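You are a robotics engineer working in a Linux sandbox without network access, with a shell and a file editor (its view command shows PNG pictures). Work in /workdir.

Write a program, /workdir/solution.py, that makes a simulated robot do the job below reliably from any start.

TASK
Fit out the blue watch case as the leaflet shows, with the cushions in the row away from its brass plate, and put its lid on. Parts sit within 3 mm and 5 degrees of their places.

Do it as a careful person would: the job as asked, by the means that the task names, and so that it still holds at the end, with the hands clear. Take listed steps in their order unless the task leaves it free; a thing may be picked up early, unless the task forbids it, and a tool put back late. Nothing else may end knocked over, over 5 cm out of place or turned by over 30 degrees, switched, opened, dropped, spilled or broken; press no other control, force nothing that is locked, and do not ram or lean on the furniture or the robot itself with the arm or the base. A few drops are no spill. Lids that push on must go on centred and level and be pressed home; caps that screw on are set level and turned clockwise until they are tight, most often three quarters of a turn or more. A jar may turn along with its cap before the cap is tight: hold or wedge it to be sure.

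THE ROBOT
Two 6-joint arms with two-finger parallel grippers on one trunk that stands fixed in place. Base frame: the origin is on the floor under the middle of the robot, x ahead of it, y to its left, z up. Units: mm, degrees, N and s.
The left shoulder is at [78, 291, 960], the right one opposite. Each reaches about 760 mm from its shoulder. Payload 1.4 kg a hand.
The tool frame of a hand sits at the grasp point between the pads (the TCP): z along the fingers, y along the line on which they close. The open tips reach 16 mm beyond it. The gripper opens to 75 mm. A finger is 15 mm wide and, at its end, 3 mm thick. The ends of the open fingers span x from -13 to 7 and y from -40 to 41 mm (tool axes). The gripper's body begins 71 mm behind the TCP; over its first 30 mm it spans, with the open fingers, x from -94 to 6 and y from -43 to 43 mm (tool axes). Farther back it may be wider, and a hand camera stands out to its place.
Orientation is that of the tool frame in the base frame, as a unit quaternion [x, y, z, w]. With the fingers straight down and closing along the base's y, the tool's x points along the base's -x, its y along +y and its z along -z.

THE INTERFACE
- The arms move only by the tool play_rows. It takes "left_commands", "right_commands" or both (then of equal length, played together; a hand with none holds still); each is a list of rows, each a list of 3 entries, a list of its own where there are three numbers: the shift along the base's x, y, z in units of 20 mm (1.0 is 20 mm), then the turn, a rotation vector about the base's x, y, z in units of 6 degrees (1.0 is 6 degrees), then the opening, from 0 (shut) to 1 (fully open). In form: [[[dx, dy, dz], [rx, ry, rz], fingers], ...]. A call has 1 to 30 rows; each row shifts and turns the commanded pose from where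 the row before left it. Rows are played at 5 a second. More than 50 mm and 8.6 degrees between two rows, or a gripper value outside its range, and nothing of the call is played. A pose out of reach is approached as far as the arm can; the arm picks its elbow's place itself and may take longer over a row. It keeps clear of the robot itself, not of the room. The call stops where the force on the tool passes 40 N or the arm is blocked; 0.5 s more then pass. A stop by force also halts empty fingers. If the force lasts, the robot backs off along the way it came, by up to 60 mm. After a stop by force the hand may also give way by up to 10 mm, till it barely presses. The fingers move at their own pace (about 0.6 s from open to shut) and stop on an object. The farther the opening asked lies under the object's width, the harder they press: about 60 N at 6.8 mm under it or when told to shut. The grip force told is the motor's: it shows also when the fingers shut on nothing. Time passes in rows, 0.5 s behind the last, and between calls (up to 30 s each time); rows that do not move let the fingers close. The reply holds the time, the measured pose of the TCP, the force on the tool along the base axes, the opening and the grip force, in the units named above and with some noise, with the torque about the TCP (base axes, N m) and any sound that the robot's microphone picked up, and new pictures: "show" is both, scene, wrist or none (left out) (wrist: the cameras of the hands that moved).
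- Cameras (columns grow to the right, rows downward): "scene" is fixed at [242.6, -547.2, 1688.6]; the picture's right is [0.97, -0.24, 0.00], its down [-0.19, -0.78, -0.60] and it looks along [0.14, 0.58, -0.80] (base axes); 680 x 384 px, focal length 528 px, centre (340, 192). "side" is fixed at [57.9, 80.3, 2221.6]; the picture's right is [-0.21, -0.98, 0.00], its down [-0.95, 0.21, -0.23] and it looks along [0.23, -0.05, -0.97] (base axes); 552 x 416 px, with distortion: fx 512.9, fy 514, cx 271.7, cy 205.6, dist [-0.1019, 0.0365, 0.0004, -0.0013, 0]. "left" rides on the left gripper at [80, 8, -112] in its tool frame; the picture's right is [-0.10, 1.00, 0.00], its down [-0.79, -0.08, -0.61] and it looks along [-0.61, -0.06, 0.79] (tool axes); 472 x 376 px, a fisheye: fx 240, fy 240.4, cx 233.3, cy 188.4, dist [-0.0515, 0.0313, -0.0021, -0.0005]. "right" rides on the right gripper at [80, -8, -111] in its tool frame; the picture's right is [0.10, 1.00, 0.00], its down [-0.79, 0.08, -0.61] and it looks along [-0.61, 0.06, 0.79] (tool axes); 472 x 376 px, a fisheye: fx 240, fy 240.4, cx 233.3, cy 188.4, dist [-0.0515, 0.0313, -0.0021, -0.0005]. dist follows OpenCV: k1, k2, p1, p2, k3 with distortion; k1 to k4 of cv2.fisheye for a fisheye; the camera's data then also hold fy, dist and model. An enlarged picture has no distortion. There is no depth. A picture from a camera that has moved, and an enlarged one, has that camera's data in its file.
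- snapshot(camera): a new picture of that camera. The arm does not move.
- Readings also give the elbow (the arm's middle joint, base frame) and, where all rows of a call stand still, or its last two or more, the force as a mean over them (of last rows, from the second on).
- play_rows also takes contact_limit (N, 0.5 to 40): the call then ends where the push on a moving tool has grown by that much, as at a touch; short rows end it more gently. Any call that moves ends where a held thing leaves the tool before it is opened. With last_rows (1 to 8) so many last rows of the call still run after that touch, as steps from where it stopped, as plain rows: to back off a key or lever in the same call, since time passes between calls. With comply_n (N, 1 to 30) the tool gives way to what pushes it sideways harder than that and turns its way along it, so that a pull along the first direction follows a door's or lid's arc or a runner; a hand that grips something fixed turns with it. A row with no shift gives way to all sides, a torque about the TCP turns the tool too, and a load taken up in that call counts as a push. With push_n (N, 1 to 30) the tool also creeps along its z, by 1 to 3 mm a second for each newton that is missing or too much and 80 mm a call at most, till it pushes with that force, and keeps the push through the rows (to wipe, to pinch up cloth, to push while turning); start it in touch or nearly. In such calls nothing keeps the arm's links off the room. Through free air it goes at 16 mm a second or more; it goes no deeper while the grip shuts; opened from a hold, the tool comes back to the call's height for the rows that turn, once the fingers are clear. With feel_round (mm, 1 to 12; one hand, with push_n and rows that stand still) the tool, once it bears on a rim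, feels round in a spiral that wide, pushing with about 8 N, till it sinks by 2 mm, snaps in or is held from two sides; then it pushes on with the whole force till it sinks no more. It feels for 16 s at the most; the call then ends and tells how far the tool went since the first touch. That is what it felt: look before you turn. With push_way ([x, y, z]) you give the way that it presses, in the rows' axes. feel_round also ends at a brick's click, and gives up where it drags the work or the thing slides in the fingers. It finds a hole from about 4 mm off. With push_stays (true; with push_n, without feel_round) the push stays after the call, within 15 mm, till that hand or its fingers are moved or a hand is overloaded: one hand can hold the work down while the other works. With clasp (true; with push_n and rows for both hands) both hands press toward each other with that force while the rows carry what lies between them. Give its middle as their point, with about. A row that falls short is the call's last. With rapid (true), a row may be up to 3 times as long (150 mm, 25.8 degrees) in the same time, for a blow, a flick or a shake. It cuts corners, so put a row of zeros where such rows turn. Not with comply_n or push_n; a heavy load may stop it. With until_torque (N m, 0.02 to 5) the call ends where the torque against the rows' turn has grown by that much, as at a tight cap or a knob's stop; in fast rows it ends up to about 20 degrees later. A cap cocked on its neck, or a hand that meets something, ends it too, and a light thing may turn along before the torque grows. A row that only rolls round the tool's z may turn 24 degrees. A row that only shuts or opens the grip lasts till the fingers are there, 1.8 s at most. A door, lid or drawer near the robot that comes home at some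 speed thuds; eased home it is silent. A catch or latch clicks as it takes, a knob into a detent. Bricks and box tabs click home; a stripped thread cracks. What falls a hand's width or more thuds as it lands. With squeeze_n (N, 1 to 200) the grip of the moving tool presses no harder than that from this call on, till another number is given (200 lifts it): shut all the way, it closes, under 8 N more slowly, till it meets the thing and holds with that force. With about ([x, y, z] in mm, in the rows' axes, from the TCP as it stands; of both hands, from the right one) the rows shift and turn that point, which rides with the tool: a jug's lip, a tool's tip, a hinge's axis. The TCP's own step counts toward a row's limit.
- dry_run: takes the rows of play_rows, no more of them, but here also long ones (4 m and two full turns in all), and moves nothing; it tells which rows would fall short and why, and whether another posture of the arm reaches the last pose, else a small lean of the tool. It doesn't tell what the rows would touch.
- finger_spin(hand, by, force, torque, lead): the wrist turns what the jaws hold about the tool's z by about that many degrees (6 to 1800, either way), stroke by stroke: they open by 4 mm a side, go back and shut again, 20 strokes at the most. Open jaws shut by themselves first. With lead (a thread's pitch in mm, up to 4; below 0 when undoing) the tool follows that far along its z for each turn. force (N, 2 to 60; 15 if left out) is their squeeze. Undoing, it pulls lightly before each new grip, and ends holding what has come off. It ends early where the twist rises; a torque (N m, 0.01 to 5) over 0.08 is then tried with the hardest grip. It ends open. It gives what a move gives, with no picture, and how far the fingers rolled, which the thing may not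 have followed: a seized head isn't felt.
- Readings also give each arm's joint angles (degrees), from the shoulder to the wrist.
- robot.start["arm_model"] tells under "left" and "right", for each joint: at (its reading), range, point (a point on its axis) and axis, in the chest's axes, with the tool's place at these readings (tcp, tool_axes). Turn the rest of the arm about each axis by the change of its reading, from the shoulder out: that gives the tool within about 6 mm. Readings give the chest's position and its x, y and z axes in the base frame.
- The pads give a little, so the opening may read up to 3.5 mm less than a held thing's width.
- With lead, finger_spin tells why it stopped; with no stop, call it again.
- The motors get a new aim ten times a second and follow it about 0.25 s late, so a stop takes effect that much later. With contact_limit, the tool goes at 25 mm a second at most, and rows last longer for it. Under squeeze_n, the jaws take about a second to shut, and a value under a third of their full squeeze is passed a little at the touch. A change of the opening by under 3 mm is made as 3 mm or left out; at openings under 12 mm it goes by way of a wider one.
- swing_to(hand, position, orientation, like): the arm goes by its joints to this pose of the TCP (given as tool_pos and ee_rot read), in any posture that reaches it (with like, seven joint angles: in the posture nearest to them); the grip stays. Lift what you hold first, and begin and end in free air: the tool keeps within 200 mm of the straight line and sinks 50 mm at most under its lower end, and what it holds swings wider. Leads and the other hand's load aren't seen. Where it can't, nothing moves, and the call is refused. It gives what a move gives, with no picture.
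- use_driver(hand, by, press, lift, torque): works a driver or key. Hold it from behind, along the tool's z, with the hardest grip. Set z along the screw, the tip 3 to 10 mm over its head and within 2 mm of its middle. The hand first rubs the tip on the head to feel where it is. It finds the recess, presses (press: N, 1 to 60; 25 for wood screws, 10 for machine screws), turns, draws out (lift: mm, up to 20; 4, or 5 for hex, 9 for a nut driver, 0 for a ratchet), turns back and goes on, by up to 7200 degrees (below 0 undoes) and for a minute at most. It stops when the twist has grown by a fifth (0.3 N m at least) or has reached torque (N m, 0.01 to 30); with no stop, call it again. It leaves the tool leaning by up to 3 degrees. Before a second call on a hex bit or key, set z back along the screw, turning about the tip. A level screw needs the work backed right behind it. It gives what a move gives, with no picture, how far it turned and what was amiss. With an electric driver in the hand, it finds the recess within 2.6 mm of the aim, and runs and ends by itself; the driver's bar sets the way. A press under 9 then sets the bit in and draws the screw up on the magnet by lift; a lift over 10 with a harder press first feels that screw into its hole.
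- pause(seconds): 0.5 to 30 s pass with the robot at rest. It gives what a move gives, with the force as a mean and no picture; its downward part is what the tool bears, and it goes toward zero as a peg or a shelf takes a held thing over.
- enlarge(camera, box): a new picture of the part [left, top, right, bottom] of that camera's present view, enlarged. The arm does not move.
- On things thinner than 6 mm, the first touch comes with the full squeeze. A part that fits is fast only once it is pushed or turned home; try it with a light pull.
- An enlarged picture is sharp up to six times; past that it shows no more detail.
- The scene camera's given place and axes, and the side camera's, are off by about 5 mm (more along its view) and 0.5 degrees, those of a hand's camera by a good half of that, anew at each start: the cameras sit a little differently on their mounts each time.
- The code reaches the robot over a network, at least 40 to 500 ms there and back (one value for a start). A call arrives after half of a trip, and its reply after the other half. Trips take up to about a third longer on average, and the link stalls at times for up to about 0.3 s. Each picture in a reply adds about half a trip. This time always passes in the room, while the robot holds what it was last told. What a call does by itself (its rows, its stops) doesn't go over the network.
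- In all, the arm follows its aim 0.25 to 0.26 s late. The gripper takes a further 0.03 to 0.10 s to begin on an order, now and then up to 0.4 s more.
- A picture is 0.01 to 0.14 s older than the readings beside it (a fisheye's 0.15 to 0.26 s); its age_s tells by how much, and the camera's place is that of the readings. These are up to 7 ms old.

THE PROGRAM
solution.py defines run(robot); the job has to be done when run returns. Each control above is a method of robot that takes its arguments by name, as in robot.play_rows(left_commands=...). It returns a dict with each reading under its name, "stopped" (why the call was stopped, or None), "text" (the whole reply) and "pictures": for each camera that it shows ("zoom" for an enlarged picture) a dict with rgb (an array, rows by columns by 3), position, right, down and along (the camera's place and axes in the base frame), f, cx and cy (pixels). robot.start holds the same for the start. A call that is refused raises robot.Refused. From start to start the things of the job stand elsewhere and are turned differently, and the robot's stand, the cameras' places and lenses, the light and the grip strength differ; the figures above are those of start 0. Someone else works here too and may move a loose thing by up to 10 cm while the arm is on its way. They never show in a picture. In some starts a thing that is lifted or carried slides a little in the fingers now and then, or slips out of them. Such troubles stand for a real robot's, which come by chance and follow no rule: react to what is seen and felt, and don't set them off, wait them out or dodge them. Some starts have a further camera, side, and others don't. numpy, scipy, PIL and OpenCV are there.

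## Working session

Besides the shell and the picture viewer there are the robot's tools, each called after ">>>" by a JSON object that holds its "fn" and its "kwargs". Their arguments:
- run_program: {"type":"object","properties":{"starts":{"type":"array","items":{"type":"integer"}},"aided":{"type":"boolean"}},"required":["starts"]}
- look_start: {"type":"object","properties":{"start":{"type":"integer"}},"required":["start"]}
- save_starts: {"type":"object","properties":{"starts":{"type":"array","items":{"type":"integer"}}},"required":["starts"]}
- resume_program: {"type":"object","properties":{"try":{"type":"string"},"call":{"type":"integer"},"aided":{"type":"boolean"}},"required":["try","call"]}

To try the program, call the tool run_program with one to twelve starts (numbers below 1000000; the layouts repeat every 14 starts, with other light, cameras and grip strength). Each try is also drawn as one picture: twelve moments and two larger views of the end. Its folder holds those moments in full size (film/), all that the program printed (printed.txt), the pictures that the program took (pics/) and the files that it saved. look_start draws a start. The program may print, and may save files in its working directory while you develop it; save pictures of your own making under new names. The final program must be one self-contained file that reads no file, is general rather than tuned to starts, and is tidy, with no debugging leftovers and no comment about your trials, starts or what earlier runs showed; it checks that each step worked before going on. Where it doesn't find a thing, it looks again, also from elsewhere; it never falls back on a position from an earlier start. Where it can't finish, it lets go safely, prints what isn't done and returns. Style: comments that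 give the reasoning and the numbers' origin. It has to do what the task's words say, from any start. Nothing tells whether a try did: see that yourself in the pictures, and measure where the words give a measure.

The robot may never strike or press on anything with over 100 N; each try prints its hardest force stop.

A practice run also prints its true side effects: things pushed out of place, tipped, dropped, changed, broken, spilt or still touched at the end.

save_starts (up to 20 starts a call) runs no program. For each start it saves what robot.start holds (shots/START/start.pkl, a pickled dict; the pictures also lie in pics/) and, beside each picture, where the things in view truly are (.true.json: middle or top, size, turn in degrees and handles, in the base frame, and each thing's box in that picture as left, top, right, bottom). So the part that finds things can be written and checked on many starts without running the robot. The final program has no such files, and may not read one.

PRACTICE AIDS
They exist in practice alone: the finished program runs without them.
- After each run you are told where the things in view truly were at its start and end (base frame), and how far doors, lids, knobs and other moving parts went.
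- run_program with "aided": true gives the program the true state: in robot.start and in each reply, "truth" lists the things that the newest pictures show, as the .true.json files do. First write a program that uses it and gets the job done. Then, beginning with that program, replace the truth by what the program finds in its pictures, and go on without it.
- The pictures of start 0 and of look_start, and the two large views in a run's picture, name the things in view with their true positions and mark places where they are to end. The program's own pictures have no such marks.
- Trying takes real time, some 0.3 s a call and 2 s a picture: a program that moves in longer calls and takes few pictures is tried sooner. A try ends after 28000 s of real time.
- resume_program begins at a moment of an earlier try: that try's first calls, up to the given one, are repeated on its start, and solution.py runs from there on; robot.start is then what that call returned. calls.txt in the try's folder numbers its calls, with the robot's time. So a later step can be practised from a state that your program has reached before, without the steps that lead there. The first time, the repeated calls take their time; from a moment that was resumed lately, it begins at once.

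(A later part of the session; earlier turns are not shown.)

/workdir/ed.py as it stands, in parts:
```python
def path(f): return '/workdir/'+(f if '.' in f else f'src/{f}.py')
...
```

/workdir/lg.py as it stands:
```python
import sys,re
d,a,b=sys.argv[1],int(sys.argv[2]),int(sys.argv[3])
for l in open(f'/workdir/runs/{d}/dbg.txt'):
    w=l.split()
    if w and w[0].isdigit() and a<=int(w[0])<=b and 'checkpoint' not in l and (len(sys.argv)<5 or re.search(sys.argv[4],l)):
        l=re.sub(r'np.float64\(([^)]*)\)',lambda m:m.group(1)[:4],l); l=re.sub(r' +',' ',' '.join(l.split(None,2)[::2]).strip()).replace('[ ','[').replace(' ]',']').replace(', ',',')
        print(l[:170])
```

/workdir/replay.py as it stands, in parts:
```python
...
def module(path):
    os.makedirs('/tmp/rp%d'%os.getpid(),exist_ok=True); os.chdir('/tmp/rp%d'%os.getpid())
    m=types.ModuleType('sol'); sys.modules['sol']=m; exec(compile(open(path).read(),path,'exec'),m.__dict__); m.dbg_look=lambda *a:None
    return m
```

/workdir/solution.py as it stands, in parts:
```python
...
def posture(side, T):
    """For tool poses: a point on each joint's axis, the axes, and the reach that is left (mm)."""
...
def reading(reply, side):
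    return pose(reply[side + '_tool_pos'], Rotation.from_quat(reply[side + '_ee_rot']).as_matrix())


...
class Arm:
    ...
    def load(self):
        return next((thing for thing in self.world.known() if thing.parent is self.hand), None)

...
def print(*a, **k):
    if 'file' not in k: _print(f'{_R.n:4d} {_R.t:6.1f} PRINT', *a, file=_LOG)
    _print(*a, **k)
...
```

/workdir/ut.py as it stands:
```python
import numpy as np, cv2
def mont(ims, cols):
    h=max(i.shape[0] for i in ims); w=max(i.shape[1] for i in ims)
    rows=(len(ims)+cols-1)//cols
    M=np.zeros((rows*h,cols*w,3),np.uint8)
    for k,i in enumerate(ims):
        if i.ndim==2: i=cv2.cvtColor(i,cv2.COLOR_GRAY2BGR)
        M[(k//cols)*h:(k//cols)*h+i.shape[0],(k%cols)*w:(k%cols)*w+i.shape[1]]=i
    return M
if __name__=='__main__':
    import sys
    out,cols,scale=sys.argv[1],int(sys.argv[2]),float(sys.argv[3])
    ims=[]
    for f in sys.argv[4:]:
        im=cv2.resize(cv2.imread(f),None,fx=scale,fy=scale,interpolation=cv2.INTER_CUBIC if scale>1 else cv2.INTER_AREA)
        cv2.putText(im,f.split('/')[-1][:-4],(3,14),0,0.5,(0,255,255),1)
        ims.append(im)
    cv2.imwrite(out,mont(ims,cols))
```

```bash
cd /workdir; python3 lg.py 028_start310 716 790 | head -70; ls runs/028_start310/o07[2-6]*.jpg runs/028_start310/o04[5-9]*.jpg runs/028_start310/o050*.jpg; ls runs/028_start302/o080*.jpg runs/028_start302/o079*.jpg
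```

```text
719 grip error [0.9 -1.2 3.2 -0.4 -0.1 0.2] [0. 0. -0.]
722 gap 54.2 55.0 in hand [3.7 0.3 -0.7 -0.9 0.1 0.1]
724 PRINT dev drop coffer 19 [505.3 9.7 818.9]
728 PRINT Setback: dev drop.
729 PRINT The coffer has slipped out of the hand.
740 search coffer 2 14 0.92 [527.3 26.1 786.8] [7.2 6.9 0.5]
740 overturn coffer 0.1 0.21
740 overturn coffer 0.21 0.3
740 === MOVE case left lean 28 seat None cost -36.57 from [544.4 114.6 740.7] to [534.6 38.9 740.7] wall 1783
744 overturn coffer 0.3 2.35
746 grip error [2.5 -1. 2. -0.1 -0.1 0.1] [1. 0. 0.]
749 gap 9.8 8.5 in hand [1.8 1. 0.7 -0.2 0.2 0.2]
750 put down at [1.5 12.4 -0. 1.3 0.6 1.]
755 overturn coffer 2.35 2.46
755 refit no coffer 2 (0.01,74.72) (0.16,76.43) [10.8 -1.9 14. 3.4 2.7 -10.8]
755 lost coffer [506.8 25.4 785.4]
763 search coffer 2 16 0.94 [519.1 -35.7 784.2] [-6.9 7.2 0.6]
763 overturn coffer 0.1 0.09
763 overturn coffer 0.09 0.07
763 === MOVE case left lean 20 seat None cost -44.53 from [536.9 52.7 740.1] to [526.5 8.2 740.1] wall 1861
766 overturn coffer 0.07 2.53
768 grip error [0.4 0.3 1.9 0. 0. -0.2] [0.1 0. 0.]
771 gap 9.8 8.5 in hand [1.8 0.8 -0.5 -0.4 0.2 -0.1]
772 put down at [0.8 12.1 0.6 0.7 0.1 2.1]
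776 overturn coffer 2.53 2.49
776 refit no coffer 2 (0.02,58.94) (0.52,56.28) [-17.8 -1.5 6.3 17.2 -9.1 2.4]
776 lost coffer [497.7 -36.8 783.]
784 search coffer 2 10 0.92 [496.9 -63.8 784.2] [-7.2 -6.9 0.3]
784 overturn coffer 0.1 0.17
784 overturn coffer 0.17 0.31
784 === MOVE case left lean 20 seat None cost -44.44 from [528.3 21. 740.] to [512.9 -12.2 740.] wall 1939
788 overturn coffer 0.31 2.78
790 grip error [-2.8 0.6 -2.1 0.3 0.3 -0.2] [0.8 0. -0.]
runs/028_start310/o0453.jpg
runs/028_start310/o0456.jpg
runs/028_start310/o0460.jpg
runs/028_start310/o0466.jpg
runs/028_start310/o0472.jpg
runs/028_start310/o0475.jpg
runs/028_start310/o0487.jpg
runs/028_start310/o0503.jpg
runs/028_start310/o0506.jpg
runs/028_start310/o0722.jpg
runs/028_start310/o0736.jpg
runs/028_start310/o0740.jpg
runs/028_start310/o0744.jpg
runs/028_start310/o0749.jpg
runs/028_start310/o0755.jpg
runs/028_start310/o0759.jpg
runs/028_start310/o0763.jpg
runs/028_start310/o0766.jpg
runs/028_start302/o0793.jpg
runs/028_start302/o0797.jpg
runs/028_start302/o0803.jpg
```

```bash
cd /workdir; R=runs/028_start310; python3 ut.py v/m310a.png 3 0.55 $R/o0487.jpg $R/o0503.jpg $R/o0506.jpg $R/o0736.jpg $R/o0744.jpg $R/o0766.jpg; python3 lg.py 028_start310 486 507 | cut -c1-130;  python3 lg.py 028_start310 990 1016; python3 lg.py 028_start302 793 812
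```

```text
487 held [0.4 0. -0.2 -0. -0.1 0.] (0.74,54.35) gap 17.2
489 step (27.5,2.5,0.67) h 20.4 27.9 R 0.7 [0.18,-0.04,0.05] low [2. -1.8] high [2. -1.6]
490 step (27.5,2.5,0.33) h 22.7 26.3 R 0.4 [-0.21,-0.02,0.07] low [2.4 -0.8] high [2.3 -0.7]
491 step (27.5,2.5,0.0) h 24.8 24.9 R 0.3 [0.15,0.01,0.02] low [1.7 0.2] high [1.7 0.2]
491 level True 24.9 [0. 0.] 2.5
492 step (24.75,2.22,0.0) h 24.6 24.8 R 0.9 [0.36,-0.02,0.07] low [1.2 0.5] high [1.2 0.5]
493 step (22.0,1.94,0.0) h 23.8 24.1 R 0.9 [0.11,-0.03,0.09] low [0.6 0.8] high [0.6 0.8]
494 step (19.25,1.67,0.0) h 21.9 22.4 R 1.1 [0.45,-0.04,0.07] low [0.7 1.1] high [0.7 1.1]
495 step (16.5,1.39,0.0) h 19.1 19.6 R 1.1 [0.7,-0.04,0.03] low [0.1 1.1] high [0.1 1.1]
496 step (13.75,1.11,0.0) h 15.7 15.9 R 1.2 [0.82,-0.03,0.04] low [-0.2 1.2] high [-0.2 1.2]
497 step (11.0,0.83,0.0) h 12.7 13.2 R 1.8 [1.06,-0.04,0.08] low [-0.4 1.7] high [-0.4 1.6]
497 sink 5.0 1.78 [-1.2 2.5 7. 0.6 0.1 -0.]
503 refit TAKEN roll 2 (0.36,37.73) (0.82,41.58) [9. 1. -0.1 4.6 0.5 0.5]
503 seated roll [8.9 0.8 -0.3 4.7 0.3 0.5] 0.36 37.73
506 seated roll [8.8 -0.3 0.5 3.9 -0.2 -0.8] 0.88 36.24
506 seated roll [8.8 -0.3 0.5 3.9 -0.2 -0.8] 0.88 36.24
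506 === MOVE roll right lean 20 seat None cost 3.31 from [575.2 -201.1 740.2] to [459.5 -44.1 740.] wall 1209
991 gap 9.8 8.5 in hand [0.6 0.8 0.6 -0.3 0.2 0.1]
992 put down at [-2. 5. -0. 1. 0.7 -0.6]
996 overturn coffer 11.53 12.89
996 refit TAKEN coffer 7 (0.32,37.84) (0.69,37.59) [-0.7 5.3 2.8 8.5 1.5 7.7]
996 === MOVE coffer left lean 90 seat None cost 13.51 from [339.6 -238.9 788.5] to [539.5 240.5 767.5] wall 2661
999 overturn coffer 12.89 13.78
999 refit TAKEN coffer 7 (0.14,76.65) (0.72,68.85) [2.1 -10. -2.3 -8.7 -0.7 -4.3]
1001 grip error [3.2 5. 0.1 0.5 -0.3 0.4] [1.4 0.1 0.]
1004 refit TAKEN case 120 (0.4,531.38) (0.76,517.05) [0.1 -13.6 -0. 0. 0.1 -0.]
1004 gap 56.9 55.0 in hand [-4.7 1.2 7.3 -2.7 -3.3 2.1]
1009 held [-2.9 -0.4 4.4 -2.3 0.7 0.6] (0.63,90.21) gap 56.9
1011 put down at [1.4 7.8 0.6 0.1 0.2 -2.9]
1015 overturn coffer 0.1 1.33
1016 PRINT Not in place: roll,coffer,lid.
1016 END wall 2730
793 seated roll [-0.2 -0. 0. 0.1 -0.1 0.] 0.89 9.46
793 === MOVE pad right lean 10 seat None cost 4.42 from [393.3 -288.9 740.8] to [388.9 -96.8 740.] wall 1804
799 grip error [-0.6 -0. 0.5 0.1 0.2 -0.3] [-0.1 -0.1 0.]
803 gap 54.4 55 in hand [-0.5 0.2 0.5 0. 0.1 -0.1]
805 PRINT dev drop pad 8 [390.7 -210.4 814.1]
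806 SOUND heard: thud
809 PRINT Setback: dev drop.
812 PRINT The pad has slipped out of the hand.
```

View /workdir/v/m310a.png

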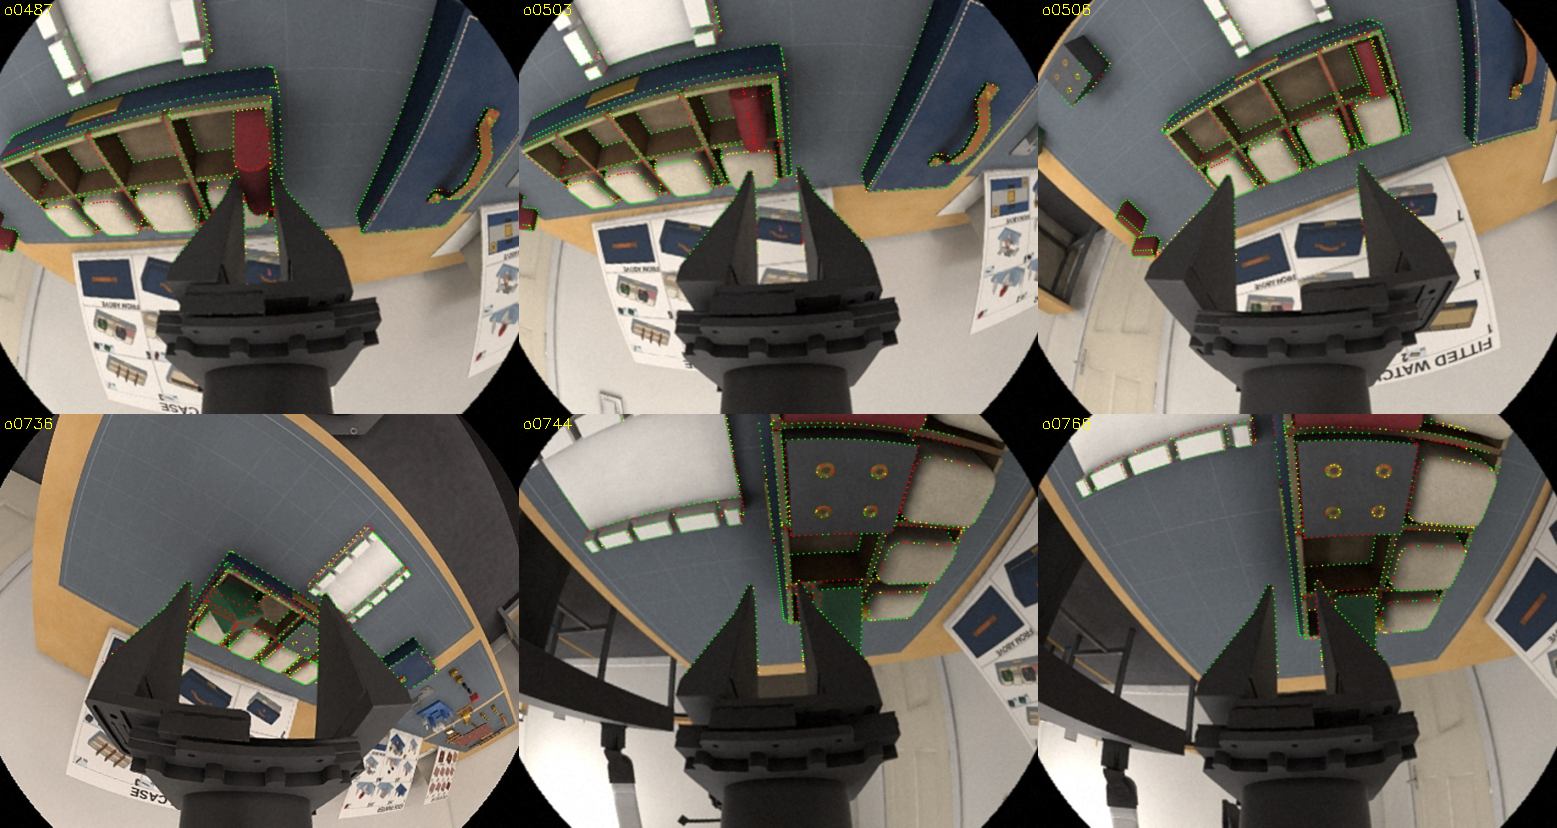

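```bash
cd /workdir; python3 - <<'E'
import pickle,glob,numpy as np
from replay import module
M=module('/workdir/solution.py'); np.set_printoptions(precision=0,suppress=True,linewidth=200)
def info(side,r):
    T=M.reading(r,side); pts,ax,sp=M.posture(side,T); s=np.array([1,1 if side=='left' else -1,1])
    return T,pts,sp,s
ok=[]
for f in sorted(glob.glob('runs/02[0-8]_*/calls.pkl')):
    try: C=pickle.load(open(f,'rb'))
    except Exception: continue
    seen=0
    for n,name,kw,r in C:
        if name!='play_rows': continue
        side=[x for x in kw if 'commands' in x][0].split('_')[0]
        T,pts,sp,s=info(side,r)
        bad=[l for l in r['text'].split('\n') if 'out of reach' in l]
        if bad and 'robot' in bad[0]:
            seen+=1
            if seen<4: print(f[5:-10],n,side,'tcp',T[:3,3],'z',T[:3,2]*10,'x',T[:3,0]*10,'wrist',pts[4],'knuckle',pts[3],'elbow',pts[2],'j',np.array(r[side+'_joint angles']),bad[0][62:125])
        elif not bad: ok.append(np.r_[pts[4]*s,pts[3]*s,r[side+'_joint angles'][5]*s[1]])
ok=np.array(ok); print(len(ok))
for k in np.argsort(np.hypot(ok[:,0],ok[:,1]))[:12]: print(ok[k])
print('j5 range',ok[:,6].min(),ok[:,6].max())
S=pickle.load(open('shots/0/start.pkl','rb')); print([ (j['at'],j['range']) for j in S['arm_model']['right']['joints']] if 'joints' in S['arm_model']['right'] else S['arm_model']['right'])
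E
```

```text
0Traceback (most recent call last):
  File "<stdin>", line 22, in <module>
IndexError: too many indices for array: array is 1-dimensional, but 2 were indexed
```

View /workdir/runs/028_start304/film.png

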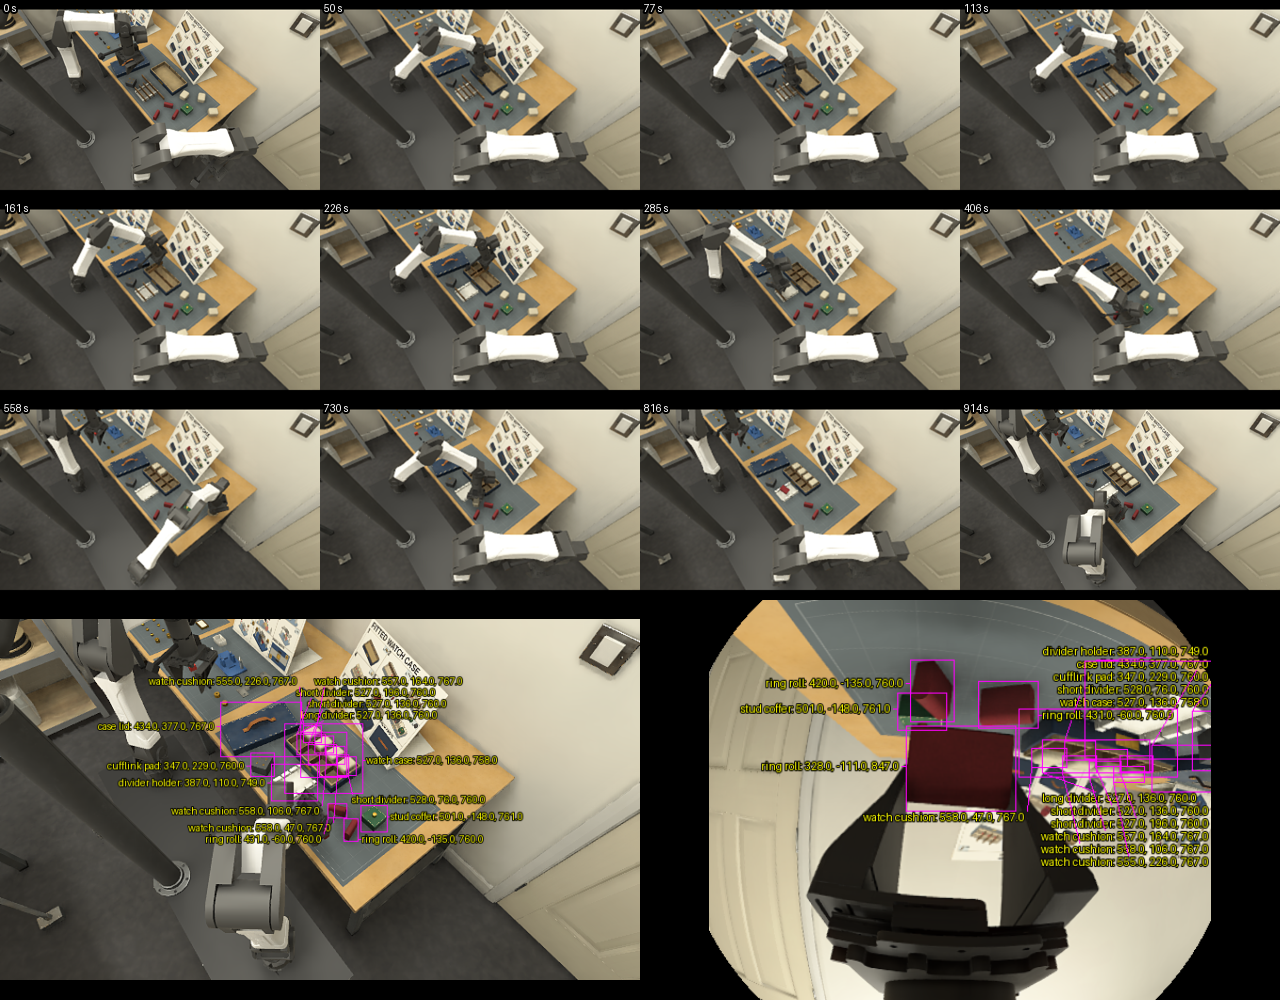

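```bash
cd /workdir; cat > /tmp/b.py <<'E'
import sys; sys.path.insert(0,'/workdir')
import pickle,glob,numpy as np
from replay import module
M=module('/workdir/solution.py'); np.set_printoptions(precision=0,suppress=True,linewidth=220)
ok=[]
for f in sorted(glob.glob('/workdir/runs/02[0-8]_*/calls.pkl')):
    C=pickle.load(open(f,'rb')); seen=0
    for n,name,kw,r in C:
        if name!='play_rows': continue
        side=[x for x in kw if 'commands' in x][0].split('_')[0]
        T=M.reading(r,side); pts,ax,sp=M.posture(side,T); s=np.array([1,1 if side=='left' else -1,1])
        bad=[l for l in r['text'].split('\n') if 'out of reach' in l]
        if bad and 'robot' in bad[0]:
            seen+=1
            if seen<3: print(f[14:-10],n,side,'tcp',T[:3,3],'z',T[:3,2]*10,'wrist',pts[4],'knuckle',pts[3],'j',np.array(r[side+'_joint angles']),bad[0][70:125])
        elif not bad: ok.append(np.r_[pts[4]*s,pts[3]*s,r[side+'_joint angles'][5]])
ok=np.array(ok); print(len(ok))
for k in np.argsort(np.hypot(ok[:,0],ok[:,1]))[:8]: print(ok[k])
print('j5 range',ok[:,6].min(),ok[:,6].max())
S=pickle.load(open('/workdir/shots/0/start.pkl','rb')); print(str(S['arm_model']['right'])[:900])
E
python3 /tmp/b.py
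```

```text
020_start0 666 left tcp [ 285. -146.  790.] z [ 3. -0. -9.] wrist [ 270. -139.  961.] knuckle [ 265. -128. 1034.] j [ 64.  54.   0.  68.  49. 107.  70.] : the arm would meet the robot's body; short by 7.0 mm 
025_start9 243 left tcp [ 301. -138.  823.] z [ 9. -1. -4.] wrist [ 152. -173.  900.] knuckle [ 145. -140.  966.] j [ 79.  56.   0.  82.  15. 151. -23.] 20: the arm would meet the robot's body; short by 6.0 m
025_start9 244 left tcp [ 301. -138.  822.] z [ 9. -1. -4.] wrist [ 152. -173.  900.] knuckle [ 146. -140.  966.] j [ 79.  56.   0.  82.  15. 151. -23.] : the arm would meet the robot's body; short by 5.0 mm 
028_start304 524 right tcp [ 321. -111.  858.] z [ 8.  0. -7.] wrist [ 223. -115. 1000.] knuckle [ 193. -149. 1059.] j [ 48.  -2.   0. 147.  -2. 124.  41.]  17: the arm would meet the robot's body; short by 9.0 
028_start304 529 right tcp [ 316. -102.  867.] z [ 8.  0. -6.] wrist [ 212. -109. 1004.] knuckle [ 183. -146. 1061.] j [ 51.  -3.   0. 147.  -4. 127.  40.] 3: the arm would meet the robot's body; short by 13.0 m
028_start308 699 left tcp [ 284. -146.  790.] z [ 3. -0. -9.] wrist [ 271. -140.  961.] knuckle [ 266. -130. 1034.] j [ 64.  55.   0.  66.  50. 107.  71.] : the arm would meet the robot's body; short by 4.0 mm 
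028_start308 700 left tcp [ 285. -145.  789.] z [ 3. -0. -9.] wrist [ 272. -139.  961.] knuckle [ 267. -129. 1034.] j [ 64.  55.   0.  66.  50. 107.  70.] : the arm would meet the robot's body; short by 3.0 mm 
028_start309 626 right tcp [322. -35. 848.] z [ 7. -2. -7.] wrist [234. -17. 994.] knuckle [ 223.  -36. 1065.] j [ 58.  19.   0. 120.  24. 133.  69.]  19: the arm would meet the robot's body; short by 5.0 
028_start309 630 right tcp [318. -36. 856.] z [ 7. -2. -7.] wrist [226. -15. 999.] knuckle [ 214.  -35. 1070.] j [ 60.  17.   0. 121.  24. 136.  68.] 3: the arm would meet the robot's body; short by 15.0 m
25559
[ 181.   34.  970.  160.   80. 1025.   98.]
[ 182.   34. 1015.  161.   80. 1069.   98.]
[ 182.   34.  969.  161.   80. 1023.   98.]
[ 191.  -35.  954.  194.  -43. 1027.  124.]
[191. -36. 910. 195. -44. 983. 124.]
[ 191.  -36.  955.  194.  -44. 1029.  124.]
[192. -32. 909. 196. -40. 983. 124.]
[ 192.  -36.  954.  195.  -43. 1028.  124.]
j5 range 28.6 152.2
{'at': [-28.71, 5.25, 0.0, 92.55, 81.29, 90.57, -28.55], 'range': [[-148.0, 173.0], [-88.0, 118.0], [0.0, 0.0], [2.0, 175.0], [-88.0, 88.0], [2.0, 178.0], [-118.0, 118.0]], 'point': [[60.0, -300.0, -40.9], [77.6, -309.6, 0.0], [77.6, -309.6, 0.0], [98.8, -321.2, 262.9], [318.8, -441.7, 289.1], [354.4, -461.3, 215.7], [320.1, -442.9, 179.8]], 'axis': [[0.0, 0.0, 1.0], [0.4804, 0.877, 0.0], [0.0, 0.0, 0.0], [0.4804, 0.877, 0.0], [0.4804, 0.877, 0.0], [-0.8769, 0.4804, -0.0158], [0.0091, -0.0163, -0.9998]], 'slides': [False, False, False, False, False, False, False], 'tcp': [277.3, -444.9, 48.4], 'tool_axes': [[-1.0, 0.0028, -0.0091], [0.003, 0.9999, -0.0162], [0.0091, -0.0163, -0.9998]]}
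```

```bash
cd /workdir && wc -l src/*.py && cat src/job.py
```

```text
   148 src/arm.py
   168 src/fall.py
   164 src/find.py
   128 src/fit.py
    83 src/geo.py
   461 src/job.py
    36 src/kin.py
   410 src/plan.py
   158 src/shapes.py
   194 src/vis.py
   224 src/world.py
  2174 total
from fit import *
# ------------------------------------------------------------------------------------------------
# The job
# ------------------------------------------------------------------------------------------------

PARK = {side: pose([270, sign * 450, 980], hand_axes(sign * 30, 0)) for side, sign in (('left', 1), ('right', -1))}
# Where the hands look from: x, y, z, heading, lean. The first four show the whole table.
VIEWS = [('left', 340, 260, 970, 0, 0), ('left', 470, 260, 990, 0, 12),
         ('right', 340, -160, 970, 0, 0), ('right', 470, -160, 990, 0, 12),
         ('right', 400, -20, 950, 30, 5), ('right', 400, -300, 970, -15, 5),
         ('left', 400, 420, 970, 20, 5), ('left', 400, 110, 950, -25, 5),
         ('left', 560, 330, 960, 0, 25), ('left', 290, 200, 940, -20, -10),
         ('right', 560, -230, 960, 0, 25), ('right', 290, -200, 940, 20, -10)]
SQUEEZE = {'cushion': 5, 'roll': 20, 'pad': 25, 'coffer': 25, 'case': 30}      # N; the others take the full grip
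TOLERANCE = np.array([2.7] * 3 + [4.5] * 3)     # mm and degrees: the task's, less the pictures' error
PATIENCE = 16               # moves and setbacks in a row that bring no new part into the case


class Job:
    def __init__(self, robot):
        hands = []
        for side in PIVOT:
            hands.append(Hand(side, reading(robot.start, side), camera_pose(robot.start['pictures'][side])))
            hands[-1].set_gap(robot.start[side + '_finger_gap'])
        self.case, self.holder = Node('case'), Node('holder')
        self.parts = [Node(kind) for kind, _ in SEATS]
        # Big things are looked for first, as they hide the small ones and tell most about the hand's error.
        self.world = World(hands, [self.case, self.holder] + sorted(self.parts, key=lambda part: part.kind != 'lid'))
        for divider, y in zip(self.parts, HOLDER_SLOTS):
            divider.parent, divider.local = self.holder, pose([0, y, HOLDER_FOOT])
            self.world.loosen(divider, [1, 0.3, 0.2, 1, 0.1, 0.2])
        self.arms = {hand.kind: Arm(robot, self.world, hand) for hand in hands}
        self.picture = self.colours = self.planner = self.move = self.unchecked = None
        self.plate = np.zeros(3)        # the sum of what the pictures say of the way that the brass plate faces
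        self.seated = {}                # for each step that is done, the move that did it
        self.redone, self.unsure = [], set()    # steps that were undone, and those whose part still sits badly
        self.troubled, self.idle, self.sought = False, 0, []

    # -------------------------------------------------------------------------------------- seeing

    def missing(self):
        return [thing for thing in self.world.things if thing.local is None]

    def carrier(self):
        return next((arm for arm in self.arms.values() if arm.load), None)

    def look(self, arm, pushed=False, trusted=()):
        """Take a picture and fit the world to it. What plainly isn't where it was is looked for anew."""
        world, carrier = self.world, self.carrier()
        self.picture = arm.picture()
        for thing in world.known():
            if thing.parent is None:
                world.loosen(thing, level(2, 0.7) if pushed and thing is self.case else level(0.3, 0.15))
        if carrier:
            world.loosen(carrier.load, [0.15, 0.05, 0.15, 0.05, 0.15, 0.05])
        dbg_held(carrier)
        world.fit(self.picture, world.known() + arm.hand.fingers)
        if carrier:     # now and then its load slides down in the fingers by some mm
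            down = np.r_[-carrier.hand.T[2, :3] * [1, 0, 1], 0, 0, 0]
            self.refit(carrier.load, np.vstack([6 * down, np.diag([0.4, 0.1, 0.4, 0.1, 0.7, 0.1])]), 0.5)
        dbg_held(carrier, self.picture)
        self.colours = Colours(self.picture)
        for thing in world.known():
            if thing.parent is None and thing not in trusted:
                self.confirm(thing)
        given_up = {'long divider', 'short divider'}    # these don't stand on the table
        for thing in self.missing():
            if thing.kind not in given_up and not find(world, self.colours, thing):
                given_up.add(thing.kind)
        if self.case.sightings and not self.seated:
            self.plate += self.colours.plate_side(world, self.case)
            dbg('plate', self.plate * 10)
        dbg_look(self, arm)

    def refit(self, thing, spreads, least=FOUND):
        """See whether clearly more of a thing's edges fit the last picture some way off; if so it is there."""
        world, family = self.world, self.world.family(thing)
        before, (share, count) = world.save(), world.match(self.picture, family)
        world.loosen(thing, spreads)
        world.fit(self.picture, family)
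        new_share, new_count = world.match(self.picture, family)
        better = new_share > least and new_share * new_count > (share + 0.12) * count + 2
        dbg_refit(thing, better, share, count, new_share, new_count, before[1][world.nodes.index(thing)]['local'])
        if not better:
            world.restore(before)
        return better

    def confirm(self, thing):
        """Follow a thing that has been moved, and forget one that the last picture should show but doesn't."""
        family, shape = self.world.family(thing), thing.shape
        shown = self.colours.shown(family)
        if shown > 0.5 and (thing.fallen and thing.kind != 'cushion' or 'divider' in thing.kind):
            overturn(self.world, self.colours, thing)
        share, count = self.world.match(self.picture, family)
        steep = unit(self.picture.camera[:3, 3] - thing.T[:3, 3])[2] > 0.3      # a flat view tells little
        if shown < 0.5 or count < 15:
            return
        if share > FOUND:
            thing.sightings += 1
        elif not self.refit(thing, leeway(shape, thing.T, 6, 8 if thing.kind in SMALL else 2)):
            covered = self.parts[-1].local is None      # a lost lid may lie on it
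            least = 0.2 if 'divider' in thing.kind else 0.45        # a divider hardly shows against the liner
            if shown > 0.7 and steep and (share < least and not covered or not thing.sightings):
                dbg('lost', thing.kind, thing.T[:3, 3])
                self.world.forget(thing)

    def where(self, thing):
        if thing not in self.world.known():
            raise Trouble(f'the {thing.kind} is not where it was')
        return thing.T

    def expect(self, thing, planned):
        if norm(twist_to(planned, self.where(thing))) > 20:
            raise Trouble(f'the {thing.kind} has been moved')

    def doubtful(self):
        """Each loose thing has to be seen twice. A part that was sought in vain waits till it is needed."""
        self.sought = [part for part in self.sought if not part.sightings]
        return [thing for thing in self.world.things if not (thing.parent or thing.sightings or thing in self.sought)]

    def survey(self):
        """Look round till all is found and the plate's side is clear; for a lost thing, first near its last place."""
        views, shots = VIEWS, []
        if self.planner and self.doubtful():
            thing = self.doubtful()[0]
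            last = (thing.last_seen if thing.local is None else thing.T)[:2, 3]
            views = sorted(VIEWS, key=lambda view: norm(last - view[1:3] - [40, 0]))
        for side, x, y, z, heading, lean in views:
            if not self.doubtful() and (self.planner or abs(self.plate @ self.case.T[:3, 1]) > 0.5):
                break
            self.travel(self.arms[side], pose([x, y, z], hand_axes(heading, lean)), 75)
            self.look(self.arms[side])
            self.picture.hand = copy.deepcopy(self.picture.hand)    # the picture is kept, and the hand moves on
            shots.append(self.colours)
            for part in self.parts if self.planner and len(shots) > 1 else ():
                if part in self.doubtful():
                    find_fallen(self.world, shots[-4:], part)
        self.sought += [part for part in self.doubtful() if part in self.parts and self.planner]
        if self.missing() and not self.planner:
            raise Trouble('not found: ' + ', '.join(thing.kind for thing in self.missing()))
        if self.plate @ self.where(self.case)[:3, 1] > 0 and not self.seated:
            self.world.set(self.case, self.case.T @ pose(yaw=180), None, level(3, 1))
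        self.planner = self.planner or Planner(self.world, self.case)

    def overlook(self, leans):
        """Point a hand at the case from 150 mm off, with the first of these leans at which one can."""
        middle = apply(self.case.T, 20 * UP)
        for lean, side in itertools.product(leans, sorted(PIVOT, key=lambda side: norm(middle - PIVOT[side]))):
            x, y, _ = middle - PIVOT[side]
            view = pose(middle, hand_axes(np.degrees(np.arctan2(y, x)), lean)) @ pose([15, 0, -150])
            if self.arms[side].hand.spare(view[None])[0] > 15:
                break
        self.travel(self.arms[side], view, 75)
        self.look(self.arms[side], trusted=[self.case])

    def sits(self, move, strict=False):
        """Whether the last picture shows the part in its seat. One that is not is entered where it is."""
        thing = move.thing
        share, count = self.world.match(self.picture, [thing])
        if count > 15 and share < (SURE if thing.kind == 'lid' else FOUND):
            if not self.refit(thing, [3, 3, 8, 4, 4, 3] if thing.kind in SMALL else [4, 4, 5, 6, 3, 1.5]):
                self.confirm(self.case)
        off = twist_to(move.goal, inv(self.where(self.case)) @ thing.T)
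        dbg('  seated', thing.kind, off, share, count)
        if strict and thing.kind == 'cushion' and abs(off[0]) > 2:      # it may be up to 1 mm farther off than it seems
            return False
        if thing.kind == 'lid' and self.world.match(self.picture, [thing])[0] <= 0.5:
            return False
        return (abs(off) < TOLERANCE).all()

    def check(self):
        """A part that seems to sit badly gets a second look. So does the lid, and before it all that was in doubt
        and the cushions, which have room to be pushed aside. A divider that has reached the floor is in its slots."""
        last = self.unchecked
        kind = last.thing.kind
        moves = [last] if kind == 'lid' or kind in SMALL and not self.sits(last, True) else []
        if len(self.seated) == len(SEATS) - 1:
            moves += [move for seat, move in self.seated.items()
                      if (move.thing.kind == 'cushion' or seat in self.unsure) and move not in moves]
        for move in moves:
            self.world.loosen(move.thing, [1.5, 0.5, 0.5, 0.5, 0.5, 1])
        if moves:
            self.overlook((30, 40, 50) if kind == 'lid' else (10, 20, 30, 40))
        for move in moves:
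            self.unsure.discard(move.seat)
            if self.sits(move, True):
                continue
            if self.redone.count(move.seat) < 2 and np.isfinite(self.planner.to_seat([move.thing], move.seat).cost):
                print(f'The {move.thing.kind} sits badly, and is taken out again.')
                self.redone.append(self.seated.pop(move.seat).seat)
            elif not self.sits(move):
                self.unsure.add(move.seat)
        self.unchecked = None

    # -------------------------------------------------------------------------------------- moving

    def travel(self, arm, jaws, opening=None, helper=None):
        """One arm works at a time; unless the other helps, it waits at its own side."""
        for other in self.arms.values():
            if other not in (arm, helper):
                self.park(other)
        if opening and not arm.load:
            arm.opening = opening
        arm.travel(jaws, self.planner and self.planner.leaflet)

    def park(self, arm):
        if norm(twist_to(arm.hand.read, PARK[arm.side])[:3]) > 40:
            arm.travel(PARK[arm.side], self.planner and self.planner.leaflet)

    def grip(self, arm, move):
        """Come down on a thing and close the jaws. If it then isn't as it seemed, they let go again."""
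        thing, hand, goal = move.thing, move.hand, move.thing.T @ move.local
        edgewise = abs(move.local[2, 1]) > 0.5      # then the fingertips have to bear on the table
        arm.go(over(goal, 16), 2 * SLOW)
        arm.go(over(goal, -5 if edgewise else 1.5))     # the hand sinks by about 1.5 as the jaws bite
        if hand.jaws.T[2, 3] > goal[2, 3] + 4 and arm.felt[0] < TOUCH:      # only friction has held it back
            dbg('grip short', twist_to(goal, hand.jaws.T), arm.felt)
            arm.go(over(goal, 2))
        dbg('grip error', twist_to(goal, hand.jaws.T), arm.felt)
        arrived = norm(twist_to(goal, hand.jaws.T)[:3]) < 8     # if not, a finger has landed on it
        if arrived:
            arm.set_fingers(0, 20 if edgewise else SQUEEZE.get(thing.kind, 200))
        # A cushion that has tumbled may lie on its side, which looks the same but is 2 mm narrower. The foam
        # gives 0.4 mm for each N, and with the pads' give the right way up then measures 42.3.
        tumbled = thing.kind == 'cushion' and thing.last_seen is not None and thing.parent is None
        central = norm(apply(move.local, TIP * UP) - thing.shape.centre) < 8
        if not (arrived and move.width / 4 < hand.gap < move.width + 4):
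            trouble = f'the grip on the {thing.kind} missed'
            self.planner.doubt(move)
            if thing.parent is None:
                self.world.forget(thing)
        elif tumbled and central and hand.gap + 0.4 * arm.squeeze < 41.3:
            trouble = 'the cushion lies on its side'
            thing.local = thing.local @ overturns(thing.shape, [0, 1, 0])[1]
        else:
            return
        arm.set_fingers(move.opening)
        arm.go(over(hand.jaws.T, 20))
        raise Trouble(trouble)

    def take(self, move):
        """Grip a thing and lift it, or take it over from the other hand."""
        thing, world, hand = move.thing, self.world, move.hand
        arm, giver, planned = self.arms[hand.kind], self.carrier(), thing.T
        awry = giver or thing.fallen
        hidden = world.known() if giver else []     # as the other arm may hide anything
        self.travel(arm, over(planned @ move.local, HOVER), move.opening, giver)
        if giver:       # its error is less well known in so unusual a posture
            world.loosen(thing, np.repeat([4, 1.5], 3))
        self.look(arm, trusted=hidden)
        self.expect(thing, planned)
        self.grip(arm, move)
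        if thing.kind in SMALL or awry:
            self.square(thing, hand)
        world.loosen(thing, leeway(thing.shape, thing.T, 1, 8 if move.rough else 2))
        self.look(arm, trusted=hidden + thing.line())
        dbg('gap', hand.gap, move.width, 'in hand', twist_to(inv(move.local), inv(hand.jaws.T) @ thing.T))
        world.set(thing, thing.T, hand, np.array([0.5, 0.15, 0.5, 0.2, 0.3, 0.15]) * (4 if awry else 1))
        given, self.move = self.move, move
        if giver:
            giver.set_fingers(given.opening)
            giver.go(giver.hand.jaws.T @ pose(-60 * UP), 2 * SLOW)
        elif thing is not self.case:
            arm.rise(20)

    @staticmethod
    def square(thing, hand):
        """The jaws draw a light thing to their middle and turn it square. A cushion they also squash."""
        T, shape, jaws = thing.T, thing.shape, hand.jaws.T
        across = unit(jaws[:3, 1] * [1, 1, not lies_flat(shape, T)])
        along, middle = across @ T[:3, :3], apply(T, shape.centre)
        k = abs(along).argmax()
        turn = np.degrees(np.cross(T[:3, k] * np.sign(along[k]), across))
        shift = across * (across @ (apply(jaws, TIP * UP) - middle))
        T = pose(middle + shift, rot(turn) @ T[:3, :3]) @ pose(-shape.centre)
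        thing.local = inv(thing.parent.T) @ T if thing.parent else T
        if thing.kind == 'cushion':
            thing.shape = cushion_shape(np.where(np.arange(3) == k, (hand.gap + 0.5) / (shape.high - shape.low), 1))

    def let_go(self, arm, T, parent, spreads):
        """Open the hand, and enter its load at that pose."""
        thing = arm.load
        thing.shape = SHAPES[thing.kind]
        self.world.set(thing, T, parent, spreads)
        arm.set_fingers(float(release(self.move.width)))

    def put_down(self, arm, goal):
        """Set the load on the table; the case only slides there."""
        thing, move = arm.load, self.move

        def on_table(T):
            return laid_down(thing.shape, T) if lies_flat(thing.shape, goal) else T

        def resting():
            """The jaws go where they were planned to; the thing keeps any turn that it took in them."""
            return arm.jaws_for(on_table(goal @ move.local @ inv(arm.hand.jaws.T) @ thing.T))

        if thing is self.case:
            arm.go(resting())
        else:
            self.travel(arm, raised(resting(), 25))
            self.look(arm)
            arm.go(raised(resting(), 8))
            arm.go(raised(resting(), -1), CREEP)
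        dbg('put down at', twist_to(goal, thing.T))
        self.let_go(arm, on_table(thing.T), None, level(2, 2))
        arm.rise(HOVER, 2 * SLOW)
        self.look(arm)

    def put_back(self, arm):
        """Return the load to where it was taken from, so that it can be taken anew."""
        parent, local = self.move.origin
        if parent is None:
            return self.put_down(arm, local)
        planned, height = self.where(parent), local[2, 3]
        self.travel(arm, arm.jaws_for(raised(planned @ local, 35)))
        self.look(arm)
        self.expect(parent, planned)
        Fitting(parent, arm, local, None).pass_through((height + 35, 0, 0), (height - 3, 0, 0))
        self.let_go(arm, parent.T @ local, parent, [1.5, 0.5, 2, 1, 1, 0.5])
        arm.rise(HOVER, 2 * SLOW)

    def seat(self, arm, move):
        """Bring the load into its seat. False if it can't be done with this grip."""
        thing, planned = move.thing, self.where(self.case)

        def look(pushed=False):
            self.look(arm, pushed)
            self.expect(self.case, planned)

        def drop():
            grip = inv(thing.T) @ arm.hand.jaws.T
            if np.isinf(entry_cost(arm.hand, thing.kind, self.case.T, move.goal, grip[None], 40, -6))[0]:
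                return np.inf
            return self.planner.drop(thing, move.goal, grip[None], np.array([move.width]))[0]

        if drop() > DROP + 1:
            return False
        above = raised(move.goal, RIM + 28 - move.goal[2, 3])
        if thing.kind == 'lid':     # it hides what is under it, so the case is first looked at from beside
            side = np.sign(apply(inv(planned), PIVOT[arm.side])[1])
            self.travel(arm, arm.jaws_for(planned @ pose([0, side * 110, 20]) @ above))
            look()
            arm.go(arm.jaws_for(self.case.T @ above), 2 * SLOW)
        else:
            self.travel(arm, arm.jaws_for(planned @ above))
            look()
        fitting = Fitting(self.case, arm, move.goal, look)
        while move.attempts < len(AIMS) and drop() <= DROP + 1:
            move.attempts += 1
            if fitting.enter(drop):
                break
        else:
            return False
        spreads = [0.5, 0.3, 2, 0.5, 1, 0.1] if 'divider' in thing.kind else [1, 1, 1, 1, 1, 1]
        self.seated[move.seat] = self.unchecked = move
        self.let_go(arm, self.case.T @ move.goal, self.case, abs(np.kron(np.eye(2), move.goal[:3, :3]) @ spreads))
        arm.rise(2 * HOVER if thing.kind == 'lid' else HOVER, 2 * SLOW)
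        self.look(arm, pushed=True, trusted=[self.case])
        return True

    def recover(self):
        """After a setback: see what the hands still hold, and lift them clear."""
        for arm in self.arms.values():
            arm.settle()
            thing = arm.load
            if thing is self.case:
                self.let_go(arm, laid_down(thing.shape, thing.T), None, level(10, 5))
            elif thing and arm.hand.gap < self.move.width / 4:
                print(f'The {thing.kind} has slipped out of the hand.')
                thing.shape = SHAPES[thing.kind]
                self.world.forget(thing)
            elif not thing and arm.opening == 0 and arm.hand.gap > 2:       # it was stopped while gripping
                arm.set_fingers(arm.hand.gap + 12)
            if arm.hand.T[2, 3] < SAFE_Z + HOVER:
                arm.rise(HOVER)
        self.troubled = False

    # ------------------------------------------------------------------------------------ deciding

    def next_move(self):
        planner, done = self.planner, [move.thing for move in self.seated.values()]
        seats = [seat for seat in range(len(SEATS)) if seat not in self.seated]
        loose = [part for part in self.parts if part not in done and part in self.world.known()]
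        fallen = [part for part in loose if part.fallen]
        things = fallen or [part for part in loose if part.kind == SEATS[seats[0]][0]]
        if not things:
            self.sought, self.idle = [], self.idle + 2      # a whole search counts like three moves
            raise Trouble(f'not found: {SEATS[seats[0]][0]}')
        pressed = self.idle and planner.case_room() < 1     # failed attempts drag the case along
        if not fallen and (not self.seated or pressed or planner.case_cost(self.case.T[None], seats[:1])[0] > 4):
            move = planner.shift_case(seats)
            if move.cost < -5:
                return move
        things = [part for part in things if part.parent is self.case] or things     # one that sits badly comes first
        seat = next(seat for seat in seats if SEATS[seat][0] == things[0].kind)
        move = planner.rescue(things[0], seat) if fallen else planner.to_seat(things, seat)
        if np.isinf(move.cost):
            others = [part for part in loose if part.kind in SMALL and part is not things[0]]
            move = cheapest([move] + planner.make_room(things[0], others + [self.case] * bool(fallen), seats))
        if np.isinf(move.cost):
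            if fallen:      # it may lie otherwise than it seemed to
                self.world.forget(fallen[0])
            raise Trouble(f'no hand can take the {things[0].kind} to its place')
        return move

    def carry(self):
        """Make the next move, or go on with the one under way."""
        if not self.carrier():
            move = self.next_move()
            dbg_move(move)
            self.take(move)
        if self.move.then:
            self.travel(self.carrier(), self.carrier().jaws_for(self.move.goal))
            self.look(self.carrier())
            dbg_move(self.move.then)
            self.take(self.move.then)
        move, arm = self.move, self.carrier()
        if move.seat is None:
            self.put_down(arm, move.goal)
        elif not self.seat(arm, move):
            print(f'The {move.thing.kind} does not go in as it is held, and is put back.')
            self.planner.doubt(move)
            self.put_back(arm)

    def run(self):
        most = 0
        while (len(self.seated) < len(SEATS) or self.unchecked) and self.idle < PATIENCE:
            dbg_checkpoint(self)
            try:
                if self.troubled:
                    self.recover()
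                self.survey()
                if not self.unchecked:
                    self.carry()
                if self.unchecked:
                    self.check()
            except Exception as trouble:    # a refused call or a failed fit counts too: the hands must end safely
                print(f'Setback: {trouble}.')
                dbg_error(trouble)
                self.troubled = True
            most, self.idle = (len(self.seated), 0) if len(self.seated) > most else (most, self.idle + 1)
        self.finish()

    def finish(self):
        """Lay down anything that is still held, take the hands away and report."""
        try:
            if self.troubled:
                self.recover()
            if self.carrier():
                self.put_back(self.carrier())
            for arm in self.arms.values():
                self.park(arm)
        except Trouble as trouble:
            print(f'Setback: {trouble}.')
        undone = [kind for seat, (kind, _) in enumerate(SEATS) if seat not in self.seated or seat in self.unsure]
        print('Not in place: ' + ', '.join(undone) + '.' if undone else 'The case is fitted out and its lid is on.')


def run(robot):
    Job(robot).run()
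```

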